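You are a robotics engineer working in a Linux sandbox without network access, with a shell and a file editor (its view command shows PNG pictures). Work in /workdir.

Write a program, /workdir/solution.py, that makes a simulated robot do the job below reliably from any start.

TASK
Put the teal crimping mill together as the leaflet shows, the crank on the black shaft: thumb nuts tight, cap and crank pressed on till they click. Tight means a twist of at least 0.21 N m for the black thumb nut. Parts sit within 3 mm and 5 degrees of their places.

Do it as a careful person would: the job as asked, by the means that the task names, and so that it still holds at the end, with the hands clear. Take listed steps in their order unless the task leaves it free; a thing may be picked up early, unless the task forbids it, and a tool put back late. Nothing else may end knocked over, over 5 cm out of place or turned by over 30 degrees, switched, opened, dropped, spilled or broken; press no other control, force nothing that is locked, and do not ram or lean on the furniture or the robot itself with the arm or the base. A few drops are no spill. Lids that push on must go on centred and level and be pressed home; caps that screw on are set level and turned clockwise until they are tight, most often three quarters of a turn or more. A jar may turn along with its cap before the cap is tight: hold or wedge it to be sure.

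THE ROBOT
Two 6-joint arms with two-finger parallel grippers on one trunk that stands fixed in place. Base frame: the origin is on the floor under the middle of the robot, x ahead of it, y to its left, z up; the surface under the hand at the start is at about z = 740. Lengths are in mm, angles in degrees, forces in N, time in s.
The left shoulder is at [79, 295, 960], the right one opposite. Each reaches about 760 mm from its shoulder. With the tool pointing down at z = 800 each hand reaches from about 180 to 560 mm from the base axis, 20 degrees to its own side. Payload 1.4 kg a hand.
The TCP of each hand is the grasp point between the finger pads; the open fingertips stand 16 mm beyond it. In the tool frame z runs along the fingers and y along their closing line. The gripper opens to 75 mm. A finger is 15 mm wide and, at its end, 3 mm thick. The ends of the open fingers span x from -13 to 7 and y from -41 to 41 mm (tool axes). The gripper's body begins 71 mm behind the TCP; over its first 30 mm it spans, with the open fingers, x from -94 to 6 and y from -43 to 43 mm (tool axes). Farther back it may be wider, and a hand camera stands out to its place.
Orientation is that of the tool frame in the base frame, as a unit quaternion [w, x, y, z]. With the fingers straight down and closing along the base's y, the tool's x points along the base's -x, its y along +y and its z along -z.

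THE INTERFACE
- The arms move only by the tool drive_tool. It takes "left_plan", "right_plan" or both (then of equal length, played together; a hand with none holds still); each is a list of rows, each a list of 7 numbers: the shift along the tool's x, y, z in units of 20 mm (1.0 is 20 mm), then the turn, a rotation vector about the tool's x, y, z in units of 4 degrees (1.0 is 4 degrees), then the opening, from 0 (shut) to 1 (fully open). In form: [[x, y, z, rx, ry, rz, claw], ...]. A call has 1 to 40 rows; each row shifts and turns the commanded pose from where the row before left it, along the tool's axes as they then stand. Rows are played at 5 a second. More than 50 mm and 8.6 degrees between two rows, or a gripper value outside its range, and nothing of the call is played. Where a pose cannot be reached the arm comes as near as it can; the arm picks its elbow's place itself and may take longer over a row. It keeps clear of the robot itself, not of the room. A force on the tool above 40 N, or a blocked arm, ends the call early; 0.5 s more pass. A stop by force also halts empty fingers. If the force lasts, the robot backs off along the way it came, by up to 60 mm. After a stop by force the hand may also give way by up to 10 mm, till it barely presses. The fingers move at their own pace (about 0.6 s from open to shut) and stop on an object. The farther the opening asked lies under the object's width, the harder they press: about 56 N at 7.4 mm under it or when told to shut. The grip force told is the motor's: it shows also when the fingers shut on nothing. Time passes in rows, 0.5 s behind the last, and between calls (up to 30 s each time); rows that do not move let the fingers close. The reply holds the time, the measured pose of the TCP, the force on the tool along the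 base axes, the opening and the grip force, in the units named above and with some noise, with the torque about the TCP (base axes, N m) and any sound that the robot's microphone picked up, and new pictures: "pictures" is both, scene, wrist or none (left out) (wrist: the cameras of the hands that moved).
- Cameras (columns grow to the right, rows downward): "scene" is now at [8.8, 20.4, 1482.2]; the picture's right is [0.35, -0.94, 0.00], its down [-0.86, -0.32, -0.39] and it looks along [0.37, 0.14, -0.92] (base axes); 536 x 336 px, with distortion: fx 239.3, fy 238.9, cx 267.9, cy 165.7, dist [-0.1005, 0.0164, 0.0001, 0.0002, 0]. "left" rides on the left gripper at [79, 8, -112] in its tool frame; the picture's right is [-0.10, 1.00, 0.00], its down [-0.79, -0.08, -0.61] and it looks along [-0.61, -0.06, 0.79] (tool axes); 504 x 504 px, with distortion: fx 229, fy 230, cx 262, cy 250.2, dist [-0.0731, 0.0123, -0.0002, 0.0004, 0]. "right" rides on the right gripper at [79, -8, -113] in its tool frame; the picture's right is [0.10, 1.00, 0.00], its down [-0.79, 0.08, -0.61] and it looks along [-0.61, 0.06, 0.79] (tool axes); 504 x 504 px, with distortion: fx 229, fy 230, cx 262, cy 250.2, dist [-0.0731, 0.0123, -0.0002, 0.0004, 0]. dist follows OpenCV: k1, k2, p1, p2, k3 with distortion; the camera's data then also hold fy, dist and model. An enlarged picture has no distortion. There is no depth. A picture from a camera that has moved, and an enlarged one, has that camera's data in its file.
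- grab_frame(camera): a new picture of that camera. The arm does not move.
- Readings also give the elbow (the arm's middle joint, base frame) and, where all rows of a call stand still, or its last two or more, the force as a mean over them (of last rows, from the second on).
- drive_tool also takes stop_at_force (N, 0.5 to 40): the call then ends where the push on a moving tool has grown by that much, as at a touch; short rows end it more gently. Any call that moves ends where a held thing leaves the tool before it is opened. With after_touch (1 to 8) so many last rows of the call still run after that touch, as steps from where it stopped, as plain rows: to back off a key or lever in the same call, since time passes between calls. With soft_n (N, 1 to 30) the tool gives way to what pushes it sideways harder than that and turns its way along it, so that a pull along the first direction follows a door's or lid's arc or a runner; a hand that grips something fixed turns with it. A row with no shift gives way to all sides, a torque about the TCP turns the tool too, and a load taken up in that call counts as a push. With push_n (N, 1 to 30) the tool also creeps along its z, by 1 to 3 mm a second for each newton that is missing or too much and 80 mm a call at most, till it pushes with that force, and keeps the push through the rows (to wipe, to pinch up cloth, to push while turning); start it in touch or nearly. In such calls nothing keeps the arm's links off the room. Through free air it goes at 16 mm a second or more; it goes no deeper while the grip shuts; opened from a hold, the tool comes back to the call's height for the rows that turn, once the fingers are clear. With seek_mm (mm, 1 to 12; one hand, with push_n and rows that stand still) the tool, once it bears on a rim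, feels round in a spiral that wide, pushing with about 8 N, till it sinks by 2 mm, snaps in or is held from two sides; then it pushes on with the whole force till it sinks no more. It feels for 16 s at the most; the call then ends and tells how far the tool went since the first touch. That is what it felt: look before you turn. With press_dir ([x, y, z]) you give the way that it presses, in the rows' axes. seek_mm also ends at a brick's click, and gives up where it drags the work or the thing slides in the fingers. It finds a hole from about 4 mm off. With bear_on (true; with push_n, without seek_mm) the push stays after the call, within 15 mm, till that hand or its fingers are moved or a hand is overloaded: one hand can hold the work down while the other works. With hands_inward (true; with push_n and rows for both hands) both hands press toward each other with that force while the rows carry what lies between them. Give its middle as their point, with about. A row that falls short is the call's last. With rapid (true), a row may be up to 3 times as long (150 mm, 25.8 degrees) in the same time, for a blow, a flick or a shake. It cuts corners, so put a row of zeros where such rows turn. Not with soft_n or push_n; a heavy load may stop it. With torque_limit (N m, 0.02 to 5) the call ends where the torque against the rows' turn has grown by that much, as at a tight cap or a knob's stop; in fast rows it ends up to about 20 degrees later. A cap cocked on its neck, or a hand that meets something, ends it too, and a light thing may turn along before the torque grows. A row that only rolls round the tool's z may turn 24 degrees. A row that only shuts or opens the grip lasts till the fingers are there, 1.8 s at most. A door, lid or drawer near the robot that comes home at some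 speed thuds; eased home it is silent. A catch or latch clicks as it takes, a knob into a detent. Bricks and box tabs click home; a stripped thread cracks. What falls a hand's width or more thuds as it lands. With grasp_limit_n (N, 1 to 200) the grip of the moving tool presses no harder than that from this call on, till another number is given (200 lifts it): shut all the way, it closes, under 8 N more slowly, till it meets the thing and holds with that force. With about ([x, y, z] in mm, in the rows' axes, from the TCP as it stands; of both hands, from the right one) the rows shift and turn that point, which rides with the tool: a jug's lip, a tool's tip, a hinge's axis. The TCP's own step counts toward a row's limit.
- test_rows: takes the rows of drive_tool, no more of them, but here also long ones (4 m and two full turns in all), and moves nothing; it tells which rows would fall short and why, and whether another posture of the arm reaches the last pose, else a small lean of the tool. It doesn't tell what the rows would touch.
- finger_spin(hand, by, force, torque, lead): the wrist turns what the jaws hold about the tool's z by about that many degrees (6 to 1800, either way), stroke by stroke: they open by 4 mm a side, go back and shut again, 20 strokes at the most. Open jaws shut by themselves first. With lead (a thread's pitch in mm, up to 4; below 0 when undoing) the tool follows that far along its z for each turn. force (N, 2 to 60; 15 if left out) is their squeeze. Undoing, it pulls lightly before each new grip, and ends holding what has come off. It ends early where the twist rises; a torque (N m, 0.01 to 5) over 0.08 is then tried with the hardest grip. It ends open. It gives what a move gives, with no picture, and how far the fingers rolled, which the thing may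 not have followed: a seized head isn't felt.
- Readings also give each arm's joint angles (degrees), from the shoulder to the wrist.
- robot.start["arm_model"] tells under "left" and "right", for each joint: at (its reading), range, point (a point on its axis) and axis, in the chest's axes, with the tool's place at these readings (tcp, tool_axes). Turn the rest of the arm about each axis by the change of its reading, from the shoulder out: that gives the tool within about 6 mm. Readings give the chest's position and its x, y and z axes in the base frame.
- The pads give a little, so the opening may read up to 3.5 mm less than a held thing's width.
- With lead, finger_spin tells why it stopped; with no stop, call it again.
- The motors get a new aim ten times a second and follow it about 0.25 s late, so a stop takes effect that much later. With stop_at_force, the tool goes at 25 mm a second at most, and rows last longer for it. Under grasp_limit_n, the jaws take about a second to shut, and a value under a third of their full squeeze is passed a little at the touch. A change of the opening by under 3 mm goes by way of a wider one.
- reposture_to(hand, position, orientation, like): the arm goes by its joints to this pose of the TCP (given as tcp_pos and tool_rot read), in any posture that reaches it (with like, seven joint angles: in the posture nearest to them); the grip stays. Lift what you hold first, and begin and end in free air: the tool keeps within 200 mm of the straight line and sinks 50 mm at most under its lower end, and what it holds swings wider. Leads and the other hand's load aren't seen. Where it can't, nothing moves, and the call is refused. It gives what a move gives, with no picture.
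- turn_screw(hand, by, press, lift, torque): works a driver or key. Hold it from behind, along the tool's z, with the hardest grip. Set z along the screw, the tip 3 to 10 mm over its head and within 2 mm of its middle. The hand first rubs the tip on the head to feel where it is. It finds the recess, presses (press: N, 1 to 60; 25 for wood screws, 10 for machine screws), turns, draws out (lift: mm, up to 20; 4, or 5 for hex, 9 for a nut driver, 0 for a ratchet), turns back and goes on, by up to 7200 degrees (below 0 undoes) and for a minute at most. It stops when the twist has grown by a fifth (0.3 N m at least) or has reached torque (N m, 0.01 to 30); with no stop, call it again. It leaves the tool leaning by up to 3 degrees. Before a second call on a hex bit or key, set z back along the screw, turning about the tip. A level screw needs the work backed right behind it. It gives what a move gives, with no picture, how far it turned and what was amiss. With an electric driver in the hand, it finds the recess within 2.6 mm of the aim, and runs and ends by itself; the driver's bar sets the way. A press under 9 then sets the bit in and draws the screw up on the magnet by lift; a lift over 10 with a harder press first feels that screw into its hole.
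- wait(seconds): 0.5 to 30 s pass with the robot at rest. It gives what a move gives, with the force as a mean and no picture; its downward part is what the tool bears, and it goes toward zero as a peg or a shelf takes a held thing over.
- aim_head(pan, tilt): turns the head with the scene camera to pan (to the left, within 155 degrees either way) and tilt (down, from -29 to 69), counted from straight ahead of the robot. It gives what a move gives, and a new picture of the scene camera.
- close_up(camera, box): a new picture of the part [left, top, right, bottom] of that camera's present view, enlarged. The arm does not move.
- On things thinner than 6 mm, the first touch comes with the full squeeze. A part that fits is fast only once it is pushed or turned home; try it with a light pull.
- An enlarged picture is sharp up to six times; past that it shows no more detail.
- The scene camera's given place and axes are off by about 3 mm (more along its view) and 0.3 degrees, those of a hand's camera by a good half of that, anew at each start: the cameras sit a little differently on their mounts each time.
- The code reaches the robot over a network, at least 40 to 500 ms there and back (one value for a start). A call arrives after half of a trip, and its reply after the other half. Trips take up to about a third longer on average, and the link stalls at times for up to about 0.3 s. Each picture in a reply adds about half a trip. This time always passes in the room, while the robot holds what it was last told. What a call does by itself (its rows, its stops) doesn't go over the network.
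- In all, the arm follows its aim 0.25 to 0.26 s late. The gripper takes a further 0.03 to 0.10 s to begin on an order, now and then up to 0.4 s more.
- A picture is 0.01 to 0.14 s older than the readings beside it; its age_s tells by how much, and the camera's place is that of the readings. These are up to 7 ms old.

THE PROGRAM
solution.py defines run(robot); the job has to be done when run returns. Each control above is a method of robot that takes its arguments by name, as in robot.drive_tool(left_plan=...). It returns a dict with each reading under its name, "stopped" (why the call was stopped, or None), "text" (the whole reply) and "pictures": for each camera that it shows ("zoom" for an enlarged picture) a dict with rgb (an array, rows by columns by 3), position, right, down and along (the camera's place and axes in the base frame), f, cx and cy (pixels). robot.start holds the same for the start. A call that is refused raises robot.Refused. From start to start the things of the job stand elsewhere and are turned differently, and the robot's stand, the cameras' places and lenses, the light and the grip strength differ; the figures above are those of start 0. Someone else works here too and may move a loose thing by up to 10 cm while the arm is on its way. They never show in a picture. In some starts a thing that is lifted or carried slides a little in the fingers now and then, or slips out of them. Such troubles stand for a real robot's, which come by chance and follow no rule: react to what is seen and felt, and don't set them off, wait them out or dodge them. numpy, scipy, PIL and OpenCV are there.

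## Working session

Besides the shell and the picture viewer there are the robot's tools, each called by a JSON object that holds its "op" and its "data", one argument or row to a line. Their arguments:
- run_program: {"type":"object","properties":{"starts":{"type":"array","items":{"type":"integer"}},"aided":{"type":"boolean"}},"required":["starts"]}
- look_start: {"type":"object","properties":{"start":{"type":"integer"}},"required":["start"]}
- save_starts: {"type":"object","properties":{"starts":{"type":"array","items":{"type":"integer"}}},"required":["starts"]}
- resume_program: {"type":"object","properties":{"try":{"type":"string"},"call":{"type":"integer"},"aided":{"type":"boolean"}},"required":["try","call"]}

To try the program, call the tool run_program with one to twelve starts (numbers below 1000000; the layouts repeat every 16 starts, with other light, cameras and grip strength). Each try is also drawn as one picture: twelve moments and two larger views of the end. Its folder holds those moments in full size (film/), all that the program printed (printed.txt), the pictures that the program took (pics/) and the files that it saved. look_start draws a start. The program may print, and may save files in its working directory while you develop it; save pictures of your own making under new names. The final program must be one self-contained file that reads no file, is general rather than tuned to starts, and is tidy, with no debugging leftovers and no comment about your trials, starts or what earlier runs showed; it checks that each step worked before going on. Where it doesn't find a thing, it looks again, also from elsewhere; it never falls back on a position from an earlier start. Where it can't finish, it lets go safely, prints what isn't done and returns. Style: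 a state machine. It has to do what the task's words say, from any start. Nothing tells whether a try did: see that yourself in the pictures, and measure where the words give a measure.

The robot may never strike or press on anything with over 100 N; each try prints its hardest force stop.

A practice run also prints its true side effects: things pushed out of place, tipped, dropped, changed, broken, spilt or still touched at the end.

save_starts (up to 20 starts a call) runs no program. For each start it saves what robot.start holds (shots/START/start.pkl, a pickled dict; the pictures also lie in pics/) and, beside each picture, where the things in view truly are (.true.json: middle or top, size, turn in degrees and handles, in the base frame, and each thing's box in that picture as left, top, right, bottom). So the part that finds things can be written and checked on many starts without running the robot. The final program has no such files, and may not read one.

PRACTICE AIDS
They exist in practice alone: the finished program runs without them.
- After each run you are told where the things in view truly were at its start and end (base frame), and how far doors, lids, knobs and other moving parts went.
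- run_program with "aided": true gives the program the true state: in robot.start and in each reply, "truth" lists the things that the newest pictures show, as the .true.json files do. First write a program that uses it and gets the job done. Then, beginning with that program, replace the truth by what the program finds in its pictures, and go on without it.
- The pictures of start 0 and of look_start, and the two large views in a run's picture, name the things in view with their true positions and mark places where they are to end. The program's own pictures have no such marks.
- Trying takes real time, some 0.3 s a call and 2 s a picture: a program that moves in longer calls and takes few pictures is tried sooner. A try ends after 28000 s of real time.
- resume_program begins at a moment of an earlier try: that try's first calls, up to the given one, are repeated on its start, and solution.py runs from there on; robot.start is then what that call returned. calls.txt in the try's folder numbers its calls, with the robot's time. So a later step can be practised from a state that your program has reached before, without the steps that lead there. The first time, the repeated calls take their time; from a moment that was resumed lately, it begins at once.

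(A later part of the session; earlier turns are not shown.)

```bash
cd /workdir; cat dev/src/a_math.py dev/src/b_kin.py dev/src/c_vision.py
```

```text
"""Assemble the teal crimping mill with two arms, guided by the head and hand cameras."""
import math

import cv2
import numpy as np
from scipy.ndimage import gaussian_filter1d
from scipy.spatial.transform import Rotation

# ---------------------------------------------------------------- geometry

BENCH = 740.0
UP = np.array([0.0, 0.0, 1.0])


def unit(v):
    v = np.asarray(v, float)
    return v / (np.linalg.norm(v, axis=-1, keepdims=True) + 1e-12)


def frame(rot=None, pos=(0, 0, 0)):
    pose = np.eye(4)
    if rot is not None:
        pose[:3, :3] = rot
    pose[:3, 3] = pos
    return pose


def shift(x=0.0, y=0.0, z=0.0):
    return frame(None, (x, y, z))


def rotation(vec):
    """Rotation matrix of a rotation vector given in degrees."""
    return cv2.Rodrigues(np.radians(np.asarray(vec, float)))[0]


def turn(x=0.0, y=0.0, z=0.0):
    return frame(rotation((x, y, z)))


def rotvec(rot):
    return Rotation.from_matrix(rot[:3, :3]).as_rotvec(degrees=True)


def inverse(pose):
    return frame(pose[:3, :3].T, -pose[:3, :3].T @ pose[:3, 3])


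def apply(pose, points):
    return np.asarray(points, float) @ pose[:3, :3].T + pose[:3, 3]


def nudged(pose, step):
    """The pose shifted by step[:3] and turned about its own origin by step[3:], in the outer axes."""
    return frame(rotation(step[3:6]) @ pose[:3, :3], pose[:3, 3] + step[:3])


def difference(a, b):
    """The step that takes pose b to pose a."""
    return np.r_[a[:3, 3] - b[:3, 3], rotvec(a[:3, :3] @ b[:3, :3].T)]


def steps(a, b, length, degrees):
    """Poses from after a up to b, no farther apart than the length and the degrees."""
    step = difference(b, a)
    count = int(max(np.linalg.norm(step[:3]) / length, np.linalg.norm(step[3:]) / degrees)) + 1
    return [nudged(a, step * (k + 1) / count) for k in range(count)]


def nearest_rotation(matrix):
    u, _, v = np.linalg.svd(matrix)
    return u @ v


def angle(a, b):
    return math.degrees(math.acos(np.clip(unit(a) @ unit(b), -1, 1)))


def heading(vec):
    return math.degrees(math.atan2(vec[1], vec[0]))


def wrap(degrees):
    return (degrees + 180) % 360 - 180


def tool_pose(pos, yaw=0.0, tilt=0.0):
    """Fingers down, leaning by tilt toward the heading yaw, with the closing line level."""
    return shift(*pos) @ turn(z=yaw) @ turn(y=180 - tilt)


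# -------------------------------------------------------------- kinematics

class Kinematics:
    """Closed-form model of one arm: swing, shoulder, elbow, wrist pitch, wrist yaw, roll."""

    JOINTS = [0, 1, 3, 4, 5, 6]
    STRAIGHT = np.array([0, 0, 90, 0, 90, 0.0])

    def __init__(self, model, chest):
        self.points = apply(chest, np.array(model["point"])[self.JOINTS])
        self.axes = unit(np.array(model["axis"])[self.JOINTS]) @ chest[:3, :3].T
        self.at = np.array(model["at"])[self.JOINTS]
        self.tool = chest @ frame(nearest_rotation(np.array(model["tool_axes"]).T), model["tcp"])
        self.low, self.high = np.array(model["range"])[self.JOINTS].T
        tool, axes, points = self.chain(self.STRAIGHT)
        self.side = -np.sign(axes[0][2])
        self.base = np.r_[points[0][:2], points[1][2]]
        self.offset = points[1][0] - points[0][0]
        self.upper = points[2][2] - points[1][2]
        self.fore = (points[3] - points[2])[[0, 2]]
        self.link = points[4][0] - points[3][0]
        self.wrist = apply(inverse(tool), [points[4][0], points[5][1], points[5][2]])

    def chain(self, q):
        """Tool pose, joint axes and a point on each axis."""
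        rot, pos, axes, points = np.eye(3), np.zeros(3), [], []
        for point, axis, change in zip(self.points, self.axes, q - self.at):
            axes.append(rot @ axis)
            points.append(rot @ point + pos)
            step = rotation(axis * change)
            pos = pos + rot @ (point - step @ point)
            rot = rot @ step
        return frame(rot, pos) @ self.tool, np.array(axes), np.array(points)

    def forward(self, q):
        return self.chain(q)[0]

    def solve(self, poses):
        """Joint angles for tool poses, with the elbow and wrist-pitch points; NaN out of reach."""
        x, z = poses[..., :3, 0], poses[..., :3, 2]
        wrist = poses[..., :3, :3] @ self.wrist + poses[..., :3, 3] - self.base
        swing = np.arctan2(wrist[..., 1], wrist[..., 0])
        out = np.stack([np.cos(swing), np.sin(swing), 0 * swing], -1)
        across = np.cross(UP, out)
        pitch = np.arctan2(-z[..., 2], (z * out).sum(-1))
        yaw = np.arcsin(np.clip((z * across).sum(-1), -1, 1))
        normal = np.sin(pitch)[..., None] * out + np.cos(pitch)[..., None] * UP
        roll = np.arctan2((np.cross(-normal, x) * z).sum(-1), -(normal * x).sum(-1))
        r = np.hypot(wrist[..., 0], wrist[..., 1]) - self.offset - self.link * np.cos(pitch)
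        h = wrist[..., 2] + self.link * np.sin(pitch)
        span, fore = np.hypot(r, h), np.hypot(*self.fore)
        with np.errstate(invalid="ignore"):
            lean = np.arctan2(r, h) - np.arccos((span ** 2 + self.upper ** 2 - fore ** 2) / (2 * span * self.upper))
        er, eh = self.upper * np.sin(lean), self.upper * np.cos(lean)
        dip = np.arctan2(eh - h, r - er) + math.atan2(self.fore[1], self.fore[0])
        q = np.stack([-self.side * swing, lean, dip - lean, pitch - dip, self.side * yaw, -self.side * roll], -1)
        elbow = self.base + out * (er + self.offset)[..., None] + UP * eh[..., None]
        knuckle = self.base + out * (r + self.offset)[..., None] + UP * h[..., None]
        return np.degrees(q) + self.STRAIGHT, elbow, knuckle

    def margin(self, q):
        """Degrees left to the nearest end of a joint or to the stretched elbow."""
        room = np.minimum(q - self.low, self.high - q)
        room[..., 2] = np.minimum(room[..., 2], (q[..., 2] - 22) / 2)
        return np.nan_to_num(room.min(-1), nan=-99)


# ------------------------------------------------------------------ shapes

def segment(a, b, outward, count):
    """Rows of point, tangent and outward direction along a straight edge."""
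    a, b = np.asarray(a, float), np.asarray(b, float)
    along = (np.arange(count) + 0.5)[:, None] / count
    return np.c_[a + (b - a) * along, np.tile(np.r_[unit(b - a), outward], (count, 1))]


def circle(centre, radius, count):
    turns = (np.arange(count) + 0.5) * 2 * np.pi / count
    out = np.c_[np.cos(turns), np.sin(turns), 0 * turns]
    return np.c_[np.asarray(centre) + radius * out, np.cross(UP, out), out]


class Drum:
    """An upright cylinder or blunt cone; slack tells how far flutes or teeth stand out of it and sink into it."""

    def __init__(self, paint, radius, low, high, at=(0, 0), top=None, slack=0.0, rims=(True, True)):
        self.paint, self.low, self.high, self.slack, self.rims = paint, low, high, slack, rims
        self.radii = (radius, radius if top is None else top)
        self.at = np.array(at, float)
        levels = np.linspace(low, high, int(4 + (high - low) / 10))[1:-1]
        self.core = np.vstack([circle([*at, z], 0.7 * min(self.radii), 6)[:, :3] for z in levels])

    def edges(self, eye):
        rows = []
        toward = eye[:2] - self.at
        for radius, z, shown in zip(self.radii, (self.low, self.high), self.rims):
            if shown:
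                rows.append(circle([*self.at, z], radius, int(12 + radius * (1.4 + 4 * min(self.slack, 0.7)))))
        spread = math.acos(min(1, np.mean(self.radii) / np.linalg.norm(toward)))
        for side in (-1, 1):
            bearing = math.atan2(toward[1], toward[0]) + side * spread
            out = np.array([math.cos(bearing), math.sin(bearing), 0])
            ends = [np.r_[self.at, z] + out * (r + 0.8 * self.slack) for r, z in zip(self.radii, (self.low, self.high))]
            rows.append(segment(*ends, out, int(2 + (self.high - self.low) / 5)))
        return np.vstack(rows)

    def hides(self, points, eye):
        ray, start = eye - points, points[:, :2] - self.at
        a, b = (ray[:, :2] ** 2).sum(1) + 1e-12, (start * ray[:, :2]).sum(1)
        root = b * b - a * ((start ** 2).sum(1) - (min(self.radii) - 0.1) ** 2)
        half = np.sqrt(np.maximum(root, 0))
        lid = (np.array([[self.low + 0.1], [self.high - 0.1]]) - points[:, 2]) / (ray[:, 2] + 1e-9)
        enter = np.maximum(np.maximum((-b - half) / a, lid.min(0)), 0)
        return (root > 0) & (enter < np.minimum(np.minimum((half - b) / a, lid.max(0)), 1))

    def distance(self, points):
        side = np.linalg.norm(points[..., :2] - self.at, axis=-1) - max(self.radii) - self.slack
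        lid = np.maximum(self.low - points[..., 2], points[..., 2] - self.high)
        return np.minimum(np.maximum(side, lid), 0) + np.hypot(np.maximum(side, 0), np.maximum(lid, 0))


class Bore:
    """The rim of a hole in a face that looks up (facing 1) or down (facing -1)."""

    slack, core = 0.0, np.zeros((0, 3))

    def __init__(self, paint, radius, z, at=(0, 0), facing=1):
        self.paint, self.radius, self.centre, self.facing = paint, radius, np.r_[at, z], facing

    def edges(self, eye):
        rows = circle(self.centre, self.radius, int(12 + 1.4 * self.radius))
        rows[:, 6:] *= -1
        return rows if (eye[2] - self.centre[2]) * self.facing > 0 else rows[:0]

    def hides(self, points, eye):
        return np.zeros(len(points), bool)

    def distance(self, points):
        return np.full(points.shape[:-1], np.inf)


class Wire(Bore):
    """A straight edge alone, with the way out of the material."""

    def __init__(self, paint, start, end, outward, count):
        self.paint, self.rows = paint, segment(start, end, unit(outward), count)

    def edges(self, eye):
        return self.rows


class Convex:
    """The points that lie behind every one of the planes; used to tell what is hidden."""

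    def __init__(self, normals, offsets):
        self.normals, self.offsets = np.asarray(normals, float), np.asarray(offsets, float)

    def hides(self, points, eye):
        depth = self.offsets - 0.1 - points @ self.normals.T
        rate = (eye - points) @ self.normals.T + 1e-9
        enter = np.where(rate < 0, depth / rate, 0).max(1)
        return np.maximum(enter, 0) < np.where(rate > 0, depth / rate, 1).min(1)


class Block(Convex):
    """A box; its edges are left out within trim of the corners."""

    def __init__(self, paint, low, high, trim=1.0, slack=0.0):
        self.paint, self.trim, self.slack = paint, trim, slack
        self.low, self.high = np.array(low, float), np.array(high, float)
        super().__init__(np.r_[np.eye(3), -np.eye(3)], np.r_[self.high, -self.low])
        ticks = [np.linspace(a + 2, b - 2, int(1 + (b - a) / 12)) for a, b in zip(low[:2], high[:2])]
        self.core = np.array([(x, y, (low[2] + high[2]) / 2) for x in ticks[0] for y in ticks[1]])

    def edges(self, eye):
        rows, middle, half = [], (self.low + self.high) / 2, (self.high - self.low) / 2
        for axis in np.flatnonzero(half > self.trim + 2):
            for signs in ((1, 1), (1, -1), (-1, 1), (-1, -1)):
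                out = np.insert(np.array(signs, float), axis, 0)
                reach = np.eye(3)[axis] * (half[axis] - self.trim)
                centre = middle + out * half
                rows.append(segment(centre - reach, centre + reach, unit(out), int(2 + half[axis] / 4)))
        return np.vstack(rows)

    def distance(self, points):
        gap = np.maximum(self.low - points, points - self.high)
        return np.minimum(gap.max(-1), 0) + np.linalg.norm(np.maximum(gap, 0), axis=-1)


class Moved:
    """A solid at another place in the frame of its body."""

    def __init__(self, solid, offset):
        self.solid, self.offset = solid, np.array(offset, float)
        self.paint, self.slack, self.core = solid.paint, math.hypot(solid.slack, 0.3), solid.core + offset

    def edges(self, eye):
        return self.solid.edges(eye - self.offset) + np.r_[self.offset, np.zeros(6)]

    def hides(self, points, eye):
        return self.solid.hides(points - self.offset, eye - self.offset)


def hidden(bodies, points, eye):
    """Which points the (solids, pose) bodies hide from the eye."""
    result = np.zeros(len(points), bool)
    for solids, pose in bodies:
        back = inverse(pose)
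        local, local_eye = apply(back, points), apply(back, eye)
        for solid in solids:
            result |= solid.hides(local, local_eye)
    return result


# ------------------------------------------------------------------ vision

def ramp(value, zero, one):
    return np.clip((value - zero) / (one - zero), 0, 1)


def paint_map(rgb, paint):
    """How well each colour suits the paint, from 0 to 1."""
    r, g, b = rgb[..., 0] + 3.0, rgb[..., 1] + 3.0, rgb[..., 2] + 3.0
    bright = np.maximum(np.maximum(r, g), b)
    grey = np.minimum(np.minimum(r, g), b) / bright
    if paint == "teal":
        return ramp(np.minimum(g, b) / r, 1.1, 1.35) * ramp(g / b, 0.65, 0.8)
    if paint == "brass":
        return ramp(b / g, 0.56, 0.42) * ramp(g / r, 0.5, 0.6) * ramp(g / r, 2.2, 1.6)
    if paint == "red":
        return ramp(g / r, 0.54, 0.42) * ramp(b / g, 1.6, 1.3) * ramp(b / g, 0.5, 0.65)
    if paint == "brown":
        return ramp(g / r, 0.38, 0.48) * ramp(g / r, 0.85, 0.7) * ramp(bright, 170, 130) * ramp(b / g, 0.5, 0.65)
    if paint == "wood":
        return ramp(b / r, 0.68, 0.56) * ramp(g / r, 0.55, 0.64) * ramp(g / r, 0.95, 0.87)
    if paint == "black":
        return ramp(bright, 105, 70) * ramp(grey, 0.5, 0.7)
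    return ramp(bright, 35, 60) * ramp(grey, 0.45, 0.6)


class View:
    """A picture with its lens, the place of its camera and what stands in front of the scene."""

    def __init__(self, picture):
        self.rgb = picture["rgb"].astype(np.float32)
        self.size = np.array(self.rgb.shape[1::-1])
        self.focal = np.array([picture["f"], picture.get("fy", picture["f"])])
        self.centre = np.array([picture["cx"], picture["cy"]]) - 0.5
        self.dist = np.array(picture.get("dist", np.zeros(5)), float)
        axes = np.array([picture["right"], picture["down"], picture["along"]]).T
        self.pose = frame(nearest_rotation(axes), picture["position"])
        self.screens = []
        self.bare = np.zeros(self.rgb.shape[:2], np.float32)
        self.masked = np.zeros(self.rgb.shape[:2], bool)
        self.blurs = {}

    @property
    def eye(self):
        return self.pose[:3, 3]

    def project(self, points):
        local = apply(inverse(self.pose), points)
        depth = np.maximum(local[..., 2], 1e-3)
        x, y = local[..., 0] / depth, local[..., 1] / depth
        r, k = np.minimum(x * x + y * y, 4), self.dist
        gain = 1 + r * (k[0] + r * k[1])
        return np.stack([x * gain + 2 * k[2] * x * y + k[3] * (r + 2 * x * x),
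                         y * gain + 2 * k[3] * x * y + k[2] * (r + 2 * y * y)], -1) * self.focal + self.centre

    def shows(self, points, bodies=()):
        """Which points lie in the picture with nothing known in front of them."""
        pixels = self.project(points)
        inside = np.clip(pixels, 2, self.size - 3)
        column, row = inside.astype(int).T
        return (inside == pixels).all(1) & ~self.masked[row, column] & ~hidden([*bodies, *self.screens], points, self.eye)

    def sample(self, pixels, blur=0.6):
        blur = round(2 ** (round(2 * math.log2(max(blur, 0.5))) / 2), 2)
        if blur not in self.blurs:
            self.blurs[blur] = cv2.GaussianBlur(self.rgb, (0, 0), blur)
        return cv2.remap(self.blurs[blur], pixels.astype(np.float32), None, cv2.INTER_LINEAR,
                         borderMode=cv2.BORDER_REPLICATE)


def contrast(a, b):
    """Strength of the edge between two colours, from 0 to 1; hue counts more than shade."""
    step, both = a - b, a + b + 20
    length = np.sqrt(np.einsum("...i,...i", both, both))
    shade = np.einsum("...i,...i", step, both) / length
    hue = np.maximum(np.einsum("...i,...i", step, step) - shade ** 2, 0)
    strength = np.sqrt(0.5 * shade ** 2 + 12 * hue) / (0.29 * length + 15)
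    return strength / (strength + 0.3)


class Outline:
    """The visible edge points of a body in a view, and how they move with a small step of the body."""

    def __init__(self, view, solids, pose, others):
        eye = apply(inverse(pose), view.eye)
        rows = [solid.edges(eye) for solid in solids]
        owner = np.concatenate([np.full(len(r), i) for i, r in enumerate(rows)])
        rows = np.vstack(rows)
        points = apply(pose, rows[:, :3])
        keep = view.shows(points, [(solids, pose), *others])
        rows, owner, points = rows[keep], owner[keep], points[keep]
        self.count, self.owner, self.points = len(rows), owner, points
        self.pixels = view.project(points)
        lever = points - pose[:3, 3]
        moves = [np.tile(e, (self.count, 1)) for e in np.eye(3)]
        moves += [np.cross(e, lever) * math.radians(1) for e in np.eye(3)]
        self.motion = np.stack([(view.project(points + 0.1 * m) - self.pixels) * 10 for m in moves], -1)
        tangent = unit(np.einsum("nij,nj->ni", self.motion[..., :3], rows[:, 3:6] @ pose[:3, :3].T))
        outward = np.einsum("nij,nj->ni", self.motion[..., :3], rows[:, 6:] @ pose[:3, :3].T)
        self.tangent = tangent
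        self.normal = tangent[:, ::-1] * [1, -1]
        self.normal *= np.where((self.normal * outward).sum(1) < 0, -1, 1)[:, None]
        self.slope = np.einsum("ni,nij->nj", self.normal, self.motion)
        self.scale = view.focal[0] / np.linalg.norm(points - view.eye, axis=1)
        self.slack = np.array([solids[i].slack for i in owner]) * (self.normal * outward).sum(1)
        self.paints = np.array([solids[i].paint for i in owner])

    def suits(self, colours):
        """Weight of edge points, by the colour found just inside them."""
        weight = np.empty(colours.shape[:-1], np.float32)
        for paint in set(self.paints):
            weight[..., self.paints == paint] = paint_map(colours[..., self.paints == paint, :], paint)
        return 0.15 + 0.85 * weight

    def scores(self, view, steps, reach):
        """Mean edge evidence along the outline for each of the steps."""
        pixels = self.pixels + (steps @ self.motion.reshape(-1, 6).T).reshape(len(steps), -1, 2)
        offset = self.normal * np.hypot(reach, self.slack)[:, None]
        inner, outer = view.sample(pixels - offset, reach / 2), view.sample(pixels + offset, reach / 2)
        deeper = view.sample(pixels - offset - 1.5 * self.normal, reach / 2)
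        return (contrast(inner, outer) * self.suits(deeper)).mean(1)

    def snap(self, view, reach):
        """Offset of the nearest clear edge along each normal, in pixels, and its strength."""
        span = reach + self.slack.max(initial=0)
        offsets = np.arange(-math.ceil(span) - 2, math.ceil(span) + 2.1, 0.5)
        pixels = self.pixels + offsets[:, None, None] * self.normal
        profile = sum(view.sample(pixels + k * self.tangent) for k in (-1, 0, 1)) / 3
        gradient = np.linalg.norm(profile[3:-1] - profile[1:-3], axis=-1)
        strength = contrast(profile[:-4], profile[4:]) * self.suits(view.sample(pixels[:-4] - 1.5 * self.normal))
        peak = (gradient[1:-1] >= gradient[2:]) & (gradient[1:-1] >= gradient[:-2])
        near = np.exp(-0.5 * (offsets[3:-3, None] / (reach + self.slack)) ** 2)
        best, index = np.argmax(strength[1:-1] * peak * near, 0) + 1, np.arange(self.count)
        a, b, c = (gradient[best + k, index] for k in (-1, 0, 1))
        fine = np.clip(0.25 * (a - c) / (a - 2 * b + c - 1e-6), -0.25, 0.25)
        return offsets[2:-2][best] + fine, strength[best, index] * peak[best - 1, index]


def filled(view, solids, pose, steps):
    """For each small step of a body, how well the picture shows its paints where the body would be."""
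    points = apply(pose, np.vstack([solid.core for solid in solids]))
    paints = np.concatenate([np.full(len(solid.core), solid.paint) for solid in solids])
    moved = points + steps[:, None, :3] + np.cross(np.radians(steps[:, None, 3:]), points - pose[:3, 3])
    pixels = view.project(moved).astype(np.float32)
    colours, weight = view.sample(pixels, 1.0), 1 - cv2.remap(view.bare, pixels, None, cv2.INTER_NEAREST)
    for paint in set(paints):
        weight[:, paints == paint] *= paint_map(colours[:, paints == paint], paint)
    shown = view.shows(points)
    return (weight * shown).sum(1) / max(shown.sum(), 1)


class Fit:
    """Where a body was seen: pose, what the pictures tell about it, and the share of edges found."""

    def __init__(self, pose, information=None, support=0.0, count=0):
        self.pose, self.support, self.count = pose, support, count
        self.information = np.zeros((6, 6)) if information is None else information


def spread(*sigmas):
    """Prior of a pose as a matrix whose columns are steps of one standard deviation."""
    return np.diag(np.array(sigmas, float))


def search(view, solids, pose, prior, others, tries):
    """Coarse to fine random search for the step within the prior that lays the outline on edges."""
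    random = np.random.default_rng(1)
    size = prior.shape[1]
    mean, root = np.zeros(size), np.eye(size) * 1.3
    for stage in range(9):
        outline = Outline(view, solids, nudged(pose, prior @ mean), others)
        if outline.count < 8:
            break
        stray = math.sqrt(((outline.slope @ prior @ root) ** 2).sum(1).mean())
        if stray < 0.7:
            break
        count = tries if stage == 0 else tries // 3
        draws = random.standard_normal((count, size)) @ root.T
        draws[0] = 0
        reach = np.clip(0.35 * stray, 1.2, max(1.2, 3 * np.median(outline.scale)))
        score = outline.scores(view, draws @ prior.T, reach) - 0.002 * ((mean + draws) ** 2).sum(1)
        best = draws[np.argsort(-score)[:4 + 3 * size]]
        weight = np.log(len(best) + 0.5) - np.log(np.arange(len(best)) + 1)
        weight /= weight.sum()
        middle = weight @ best
        scatter = (best - middle).T * weight @ (best - middle)
        mean, root = mean + middle, np.linalg.cholesky(1.2 * scatter + 0.1 * root @ root.T)
    return mean


def align(views, solids, pose, prior, others=(), tries=1200):
    """Fit a body's outline to the edges in the views, starting from a pose with a prior."""
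    state = search(views[0], solids, pose, prior, others, tries) if tries else np.zeros(prior.shape[1])
    for reach in (3.0, 2.5, 2.0, 1.5, 1.5):
        slopes, offsets, noises, strengths = [], [], [], []
        for view in views:
            outline = Outline(view, solids, nudged(pose, prior @ state), others)
            if outline.count >= 4:
                offset, strength = outline.snap(view, reach)
                slopes.append(outline.slope)
                offsets.append(offset)
                strengths.append(strength)
                noises.append(np.hypot(np.hypot(reach / 4, 0.05 * outline.scale), 0.7 * outline.slack))
        if not slopes:
            return Fit(pose)
        slope, offset, noise, strength = (np.concatenate(v) for v in (slopes, offsets, noises, strengths))
        step, design = np.zeros(len(state)), slope @ prior
        for _ in range(4):
            miss = (offset - design @ step) / noise
            weight = 0.25 * ramp(strength, 0.08, 0.4) / noise ** 2 / (1 + miss ** 2 / 2)
            step = np.linalg.solve(design.T * weight @ design + np.eye(len(state)),
                                   design.T @ (weight * offset) - state)
        state = state + step
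    found = (np.abs(miss) < 2) & (strength > 0.15)
    return Fit(nudged(pose, prior @ state), slope.T * weight @ slope, found.mean(), len(found))
```

```bash
cd /workdir; cat dev/src/d_parts.py dev/src/e_survey.py
```

```text
# ------------------------------------------------------------------- parts

ROLLER_Y, POST_Y = 15.0, 64.0
BASE_TOP, POST_TOP, STUD_TOP, BRIDGE_TOP, BUSH_SEAT = 16.0, 87.0, 107.0, 95.0, 8.0


class Kind:
    """A kind of part: its solids, its symmetry about z, and how it rests: as laid out, and on the bare bench."""

    def __init__(self, name, paint, solids, rests, symmetry=0, radius=10.0, holder=0.0):
        self.name, self.paint, self.solids, self.symmetry, self.radius = name, paint, solids, symmetry, radius
        eyes = [np.array([x, y, 500.0]) for x, y in ((500, 0), (0, 500))]
        self.points = np.vstack([solid.edges(eye)[:, :3] for solid in solids for eye in eyes])
        self.middle = self.mark = (self.points.min(0) + self.points.max(0)) / 2
        self.size = np.linalg.norm(self.points - self.middle, axis=1).max()
        self.stages = [self.resting(turn(*rest)) for rest in rests]
        self.rests = [shift(z=holder)] * bool(holder) + self.stages
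        self.laid_out = self.rests if symmetry == 360 else self.rests[:1]

    def resting(self, pose):
        """The pose shifted to lie on the plane z = 0 with its middle over the origin."""
        return shift(*-apply(pose, self.middle)[:2], -apply(pose, self.points)[:, 2].min()) @ pose

    def lowest(self, pose):
        return apply(pose, self.points)[:, 2].min()

    def squared(self, pose):
        """A round part's pose, spun about its axis so that its x axis is level."""
        if self.symmetry or abs(pose[2, 2]) > 0.95:
            return pose
        return pose @ turn(z=-math.degrees(math.atan2(pose[2, 0], pose[2, 1])))

    def yaws(self, rest, step):
        """The turns about the vertical that make this rest look different."""
        period = self.symmetry if abs(rest[2, 2]) > 0.99 else 360
        return np.arange(0, max(period, 1), step)


def bored(paint, radius, height, at=(0, 0)):
    return [Bore(paint, radius, height, at), Bore(paint, radius, 0, at, facing=-1)]


def roller(paint, length):
    return [Drum("grey", 14.25, 18, 78.2, slack=0.5), Drum(paint, 2.65, 0, 2, top=4, rims=(True, False)),
            Drum(paint, 4, 2, 18, rims=(False, False)), Drum(paint, 4, 78.2, length - 2, rims=(False, False)),
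            Drum(paint, 4, length - 2, length, top=2.65, rims=(False, True))]


UPRIGHT, FLIPPED, LYING = (0, 0, 0), (180, 0, 0), (90, 0, 0)
MILL = Kind("base", "teal", [
    Block("teal", (-40.1, -85, 0.1), (40.1, 85, 15.8), trim=3), Block("teal", (-12.3, -105.5, 0), (12.3, 105.5, 2.7)),
    *(solid for side in (-1, 1) for solid in (
        Bore("teal", 7.45, BASE_TOP, (0, side * ROLLER_Y)), Drum("grey", 8.94, BASE_TOP, POST_TOP, (0, side * POST_Y)),
        Drum("grey", 3.9, POST_TOP, STUD_TOP - 1.5, (0, side * POST_Y), rims=(True, False)),
        Drum("grey", 3.9, STUD_TOP - 1.5, STUD_TOP, (0, side * POST_Y), top=2.95, rims=(False, True))))], [UPRIGHT], 180, 45)
BUSH = Kind("brass bush", "brass", [
    Drum("brass", 11, 8, 17.45), Drum("brass", 11, 17.45, 18, top=10.45, rims=(False, True)),
    Drum("brass", 7.1, 0, 8, rims=(True, False)), *bored("brass", 4.3, 18)], [UPRIGHT, FLIPPED, LYING])
SILVER = Kind("silver shafted roller", "grey", roller("grey", 111.7), [LYING], radius=16)
BLACK = Kind("black shafted roller", "black", roller("black", 121), [LYING], radius=9, holder=8)
BLACK.mark = np.array([0, 0, 100.0])
BRIDGE = Kind("bridge bar", "teal", [
    Block("teal", (-16, -78.6, 0.1), (16, 78.6, 8), trim=3.5),
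    *(rim for y in (-POST_Y, -ROLLER_Y, ROLLER_Y, POST_Y) for rim in bored("teal", 4.66, 8, (0, y)))],
    [UPRIGHT], 180, 45, holder=18)
NUT = Kind("thumb nut", "black", [
    Drum("black", 13.6, 5.15, 16, slack=0.6), Drum("black", 7.7, 0, 5.15, rims=(True, False)),
    *bored("black", 4.37, 16)], [UPRIGHT, FLIPPED, LYING], radius=13)
GEAR = Kind("gear", "grey", [
    Drum("grey", 14.7, 0, 6, slack=0.9), Drum("grey", 8.96, 6, 15.52), *bored("grey", 4.37, 15.92)],
    [UPRIGHT, FLIPPED, (118, 0, 0)], radius=13)
CAP = Kind("shaft cap", "red", [
    Drum("red", 7.97, 0.25, 11.2), Drum("red", 7.97, 11.2, 12.85, top=6, rims=(False, True)),
    Bore("red", 4.3, 0, facing=-1)], [UPRIGHT, FLIPPED, LYING], radius=8)
CRANK = Kind("crank", "red", [
    Drum("red", 9, 0, 18, rims=(True, False)), Block("red", (-8, -7.7, 18), (52, 7.7, 23), trim=2, slack=0.4),
    Drum("brown", 6.1, 23, 33, (44, 0), top=9, rims=(False, False), slack=0.3),
    Drum("brown", 9.1, 33, 48, (44, 0), top=8.3, rims=(False, True), slack=0.5), Bore("red", 4.3, 0, facing=-1)],
    [LYING, (-90, 0, 0)], 360, 22)


class Part:
    """One part: where it is believed to be, and whether that is on the mill."""

    def __init__(self, kind, pose=None):
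        self.kind, self.pose, self.mounted = kind, pose, False

    @property
    def body(self):
        return self.kind.solids, self.pose

    @property
    def middle(self):
        return apply(self.pose, self.kind.middle)


# ------------------------------------------------------------------ survey

WORK_AREA = np.array([[x, y, BENCH] for x in (150, 690) for y in (-480, 480)])
BENCH_COLOUR = np.array([190.0, 182.0, 155.0])


def stitch(tiles):
    """One large picture from enlarged pictures of the same view."""
    focal = min(tile["f"] for tile in tiles)
    spans = np.array([(np.array([[1, 1], tile["rgb"].shape[1::-1]]) - 1 - [tile["cx"], tile["cy"]]) * focal / tile["f"]
                      for tile in tiles])
    low = spans[:, 0].min(0) + 14
    width, height = (spans[:, 1].max(0) - 14 - low).astype(int)
    rgb = np.zeros((height, width, 3), np.uint8)
    for tile, span in zip(tiles, spans):
        warp = np.c_[np.eye(2) * focal / tile["f"], span[0] - low]
        cv2.warpAffine(tile["rgb"], warp, (width, height), rgb, cv2.INTER_LINEAR, cv2.BORDER_TRANSPARENT)
    return {**tiles[0], "rgb": rgb, "f": focal, "cx": -low[0], "cy": -low[1]}


def disc(radius):
    return cv2.getStructuringElement(cv2.MORPH_ELLIPSE, (2 * radius + 1, 2 * radius + 1))


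def likeness(view, kind, fit, others):
    """How much the picture looks like this kind of part at the fitted pose, from 0 to 1."""
    outline, still = Outline(view, kind.solids, fit.pose, others), np.zeros((1, 6))
    if outline.count < 25:
        return 0.0
    edges = outline.scores(view, still, max(1.5, 0.5 * np.median(outline.scale)))[0]
    return math.sqrt(fit.support * edges) * (0.4 + 0.6 * filled(view, kind.solids, fit.pose, still)[0])


def best_fit(view, kind, poses, prior, others, keep=3):
    """The best fit among guesses of a part's pose, as (likeness, pose)."""
    random, ranked = np.random.default_rng(1), []
    for pose in poses:
        outline = Outline(view, kind.solids, pose, others)
        if outline.count >= 12:
            steps = random.standard_normal((300, prior.shape[1])) @ prior.T
            reach = max(1.5, (1 + kind.radius / 15) * np.median(outline.scale))
            scores = outline.scores(view, steps, reach) + 0.6 * filled(view, kind.solids, pose, steps)
            ranked.append((scores.max(), nudged(pose, steps[scores.argmax()])))
    fits = [align([view], kind.solids, pose, prior * 0.5, others, tries=600)
            for _, pose in sorted(ranked, key=lambda entry: -entry[0])[:keep]]
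    return max(((likeness(view, kind, fit, others), fit.pose) for fit in fits),
               key=lambda entry: entry[0], default=(0.0, None))


class Survey:
    """The bench as the head camera sees it: where the parts are, what is free and what else stands there."""

    CELL = 4.0

    def __init__(self, picture):
        self.view = view = View(picture)
        middle = view.rgb[view.size[1] // 5:-view.size[1] // 5, view.size[0] // 4:-view.size[0] // 4]
        view.rgb *= BENCH_COLOUR / np.median(middle.reshape(-1, 3), 0)
        self.rgb = rgb = cv2.GaussianBlur(view.rgb, (0, 0), 1.2)
        edges = sum(contrast(np.roll(rgb, 2, axis), np.roll(rgb, -2, axis)) ** 2 for axis in (0, 1)) ** 0.5
        self.edges = edges
        shade = rgb.sum(-1) / BENCH_COLOUR.sum()
        tint = np.linalg.norm(rgb / (shade[..., None] + 0.01) - BENCH_COLOUR, axis=-1)
        plain = cv2.morphologyEx(np.uint8((edges < 0.3) & (tint < 22) & (shade > 0.4)), cv2.MORPH_OPEN, disc(5))
        _, labels, stats, _ = cv2.connectedComponentsWithStats(plain, connectivity=4)
        self.bare = view.bare = np.float32(labels == 1 + stats[1:, cv2.CC_STAT_AREA].argmax())
        dark = np.uint8((shade < 0.6) & (labels == 0) & (paint_map(rgb, "teal") < 0.9))
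        _, bands = cv2.connectedComponents(cv2.morphologyEx(dark, cv2.MORPH_OPEN, np.ones((9, 201))))
        view.masked = cv2.dilate(np.uint8(np.isin(bands, bands[-1]) & (bands > 0)), disc(2)) > 0
        self.inland = cv2.distanceTransform(np.uint8(1 - self.bare), cv2.DIST_L2, 3)

    def ground(self, pixel, height):
        view = self.view
        ray = view.pose[:3, :3] @ np.r_[(pixel - view.centre) / view.focal, 1]
        return view.eye + ray * (height - view.eye[2]) / ray[2]

    def covered(self, bodies, border):
        """The pixels that show any of the bodies."""
        mask = np.zeros(self.bare.shape, np.uint8)
        for solids, pose in bodies:
            for solid in solids:
                points = solid.edges(apply(inverse(pose), self.view.eye))[:, :3]
                if len(points):
                    cv2.fillConvexPoly(mask, cv2.convexHull(np.int32(self.view.project(apply(pose, points)))), 1)
        return cv2.dilate(mask, disc(border)) > 0

    def seeds(self, kind, others, count):
        evidence = paint_map(self.rgb, kind.paint) * (1 - self.bare) * ~self.covered(others, 3)
        if kind.paint == "grey":
            evidence = evidence * self.edges * (1 - paint_map(self.rgb, "wood"))
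        evidence = np.float32(evidence * ~self.view.masked)
        blobs = cv2.GaussianBlur(evidence, (0, 0), 0.9 * kind.radius)
        blobs -= cv2.GaussianBlur(evidence, (0, 0), 2.2 * kind.radius)
        rows, columns = np.nonzero((blobs >= cv2.dilate(blobs, np.ones((15, 15)))) & (blobs > 0.01))
        order = np.argsort(-(blobs / (1 + (self.inland / (15 + 1.5 * kind.radius)) ** 4))[rows, columns])[:count]
        return np.c_[columns, rows][order]

    def stands_free(self, kind, pose, others):
        """Loose parts lie on the open bench; a match in the midst of other things counts for less."""
        whole = 0.3 + 0.7 * self.view.shows(apply(pose, kind.points)).mean()
        if kind in (MILL, BRIDGE, BLACK):
            return whole
        ring = self.covered([(kind.solids, pose)], 22) & ~self.covered([(kind.solids, pose), *others], 9)
        ring &= ~self.view.masked
        inside = self.rgb[self.covered([(kind.solids, pose)], 1)]
        gaudy = paint_map(inside, "brass").sum() / (1 + len(inside)) if kind.paint == "grey" else 0
        free = 0.6 + 0.4 * ramp(self.bare[ring].sum() / (1 + ring.sum()), 0.25, 0.7)
        return whole * free * ramp(gaudy, 0.15, 0.02)

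    def set_down(self, kind, pose, rests):
        """The pose levelled like the nearest rest and slid along the line of sight to that rest's height."""
        rest = max(rests, key=lambda rest: rest[2, :3] @ pose[2, :3])
        level = turn(z=rotvec(pose @ inverse(rest))[2]) @ rest
        middle, height = apply(pose, kind.middle), BENCH + apply(rest, kind.middle)[2]
        pixel = self.view.project(middle)
        if kind is CRANK and self.wooden(pixel) > 0.2:
            height += 8
        return shift(*(self.ground(pixel, height) - apply(level, kind.middle))) @ level

    def wooden(self, pixel):
        column, row = np.clip(pixel, 40, self.view.size - 40).astype(int)
        return paint_map(self.rgb[row - 40:row + 40, column - 40:column + 40], "wood").mean()

    def find(self, kind, others, rests):
        """Fits of this kind of part, the best first, as (score, pose)."""
        found, large = [], kind.radius > 15
        prior = spread(9, 9, 2, 0.5, 0.5, 7) if large else spread(3.5, 3.5, 1, 0.5, 0.5, 7)
        if kind is CRANK:
            prior = spread(8, 8, 5, 3, 3, 8)
        for pixel in self.seeds(kind, others, 3 if kind.paint == "teal" else 6):
            poses = [shift(z=BENCH) @ turn(z=yaw) @ rest for rest in rests for yaw in kind.yaws(rest, 20)]
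            marks = [apply(pose, kind.mark) for pose in poses]
            poses = [shift(*(self.ground(pixel, mark[2]) - mark)) @ pose for pose, mark in zip(poses, marks)]
            score, pose = best_fit(self.view, kind, poses, prior, others)
            if pose is not None:
                found.append((score * self.stands_free(kind, pose, others), self.set_down(kind, pose, rests)))
        return sorted(found, key=lambda entry: -entry[0])
```

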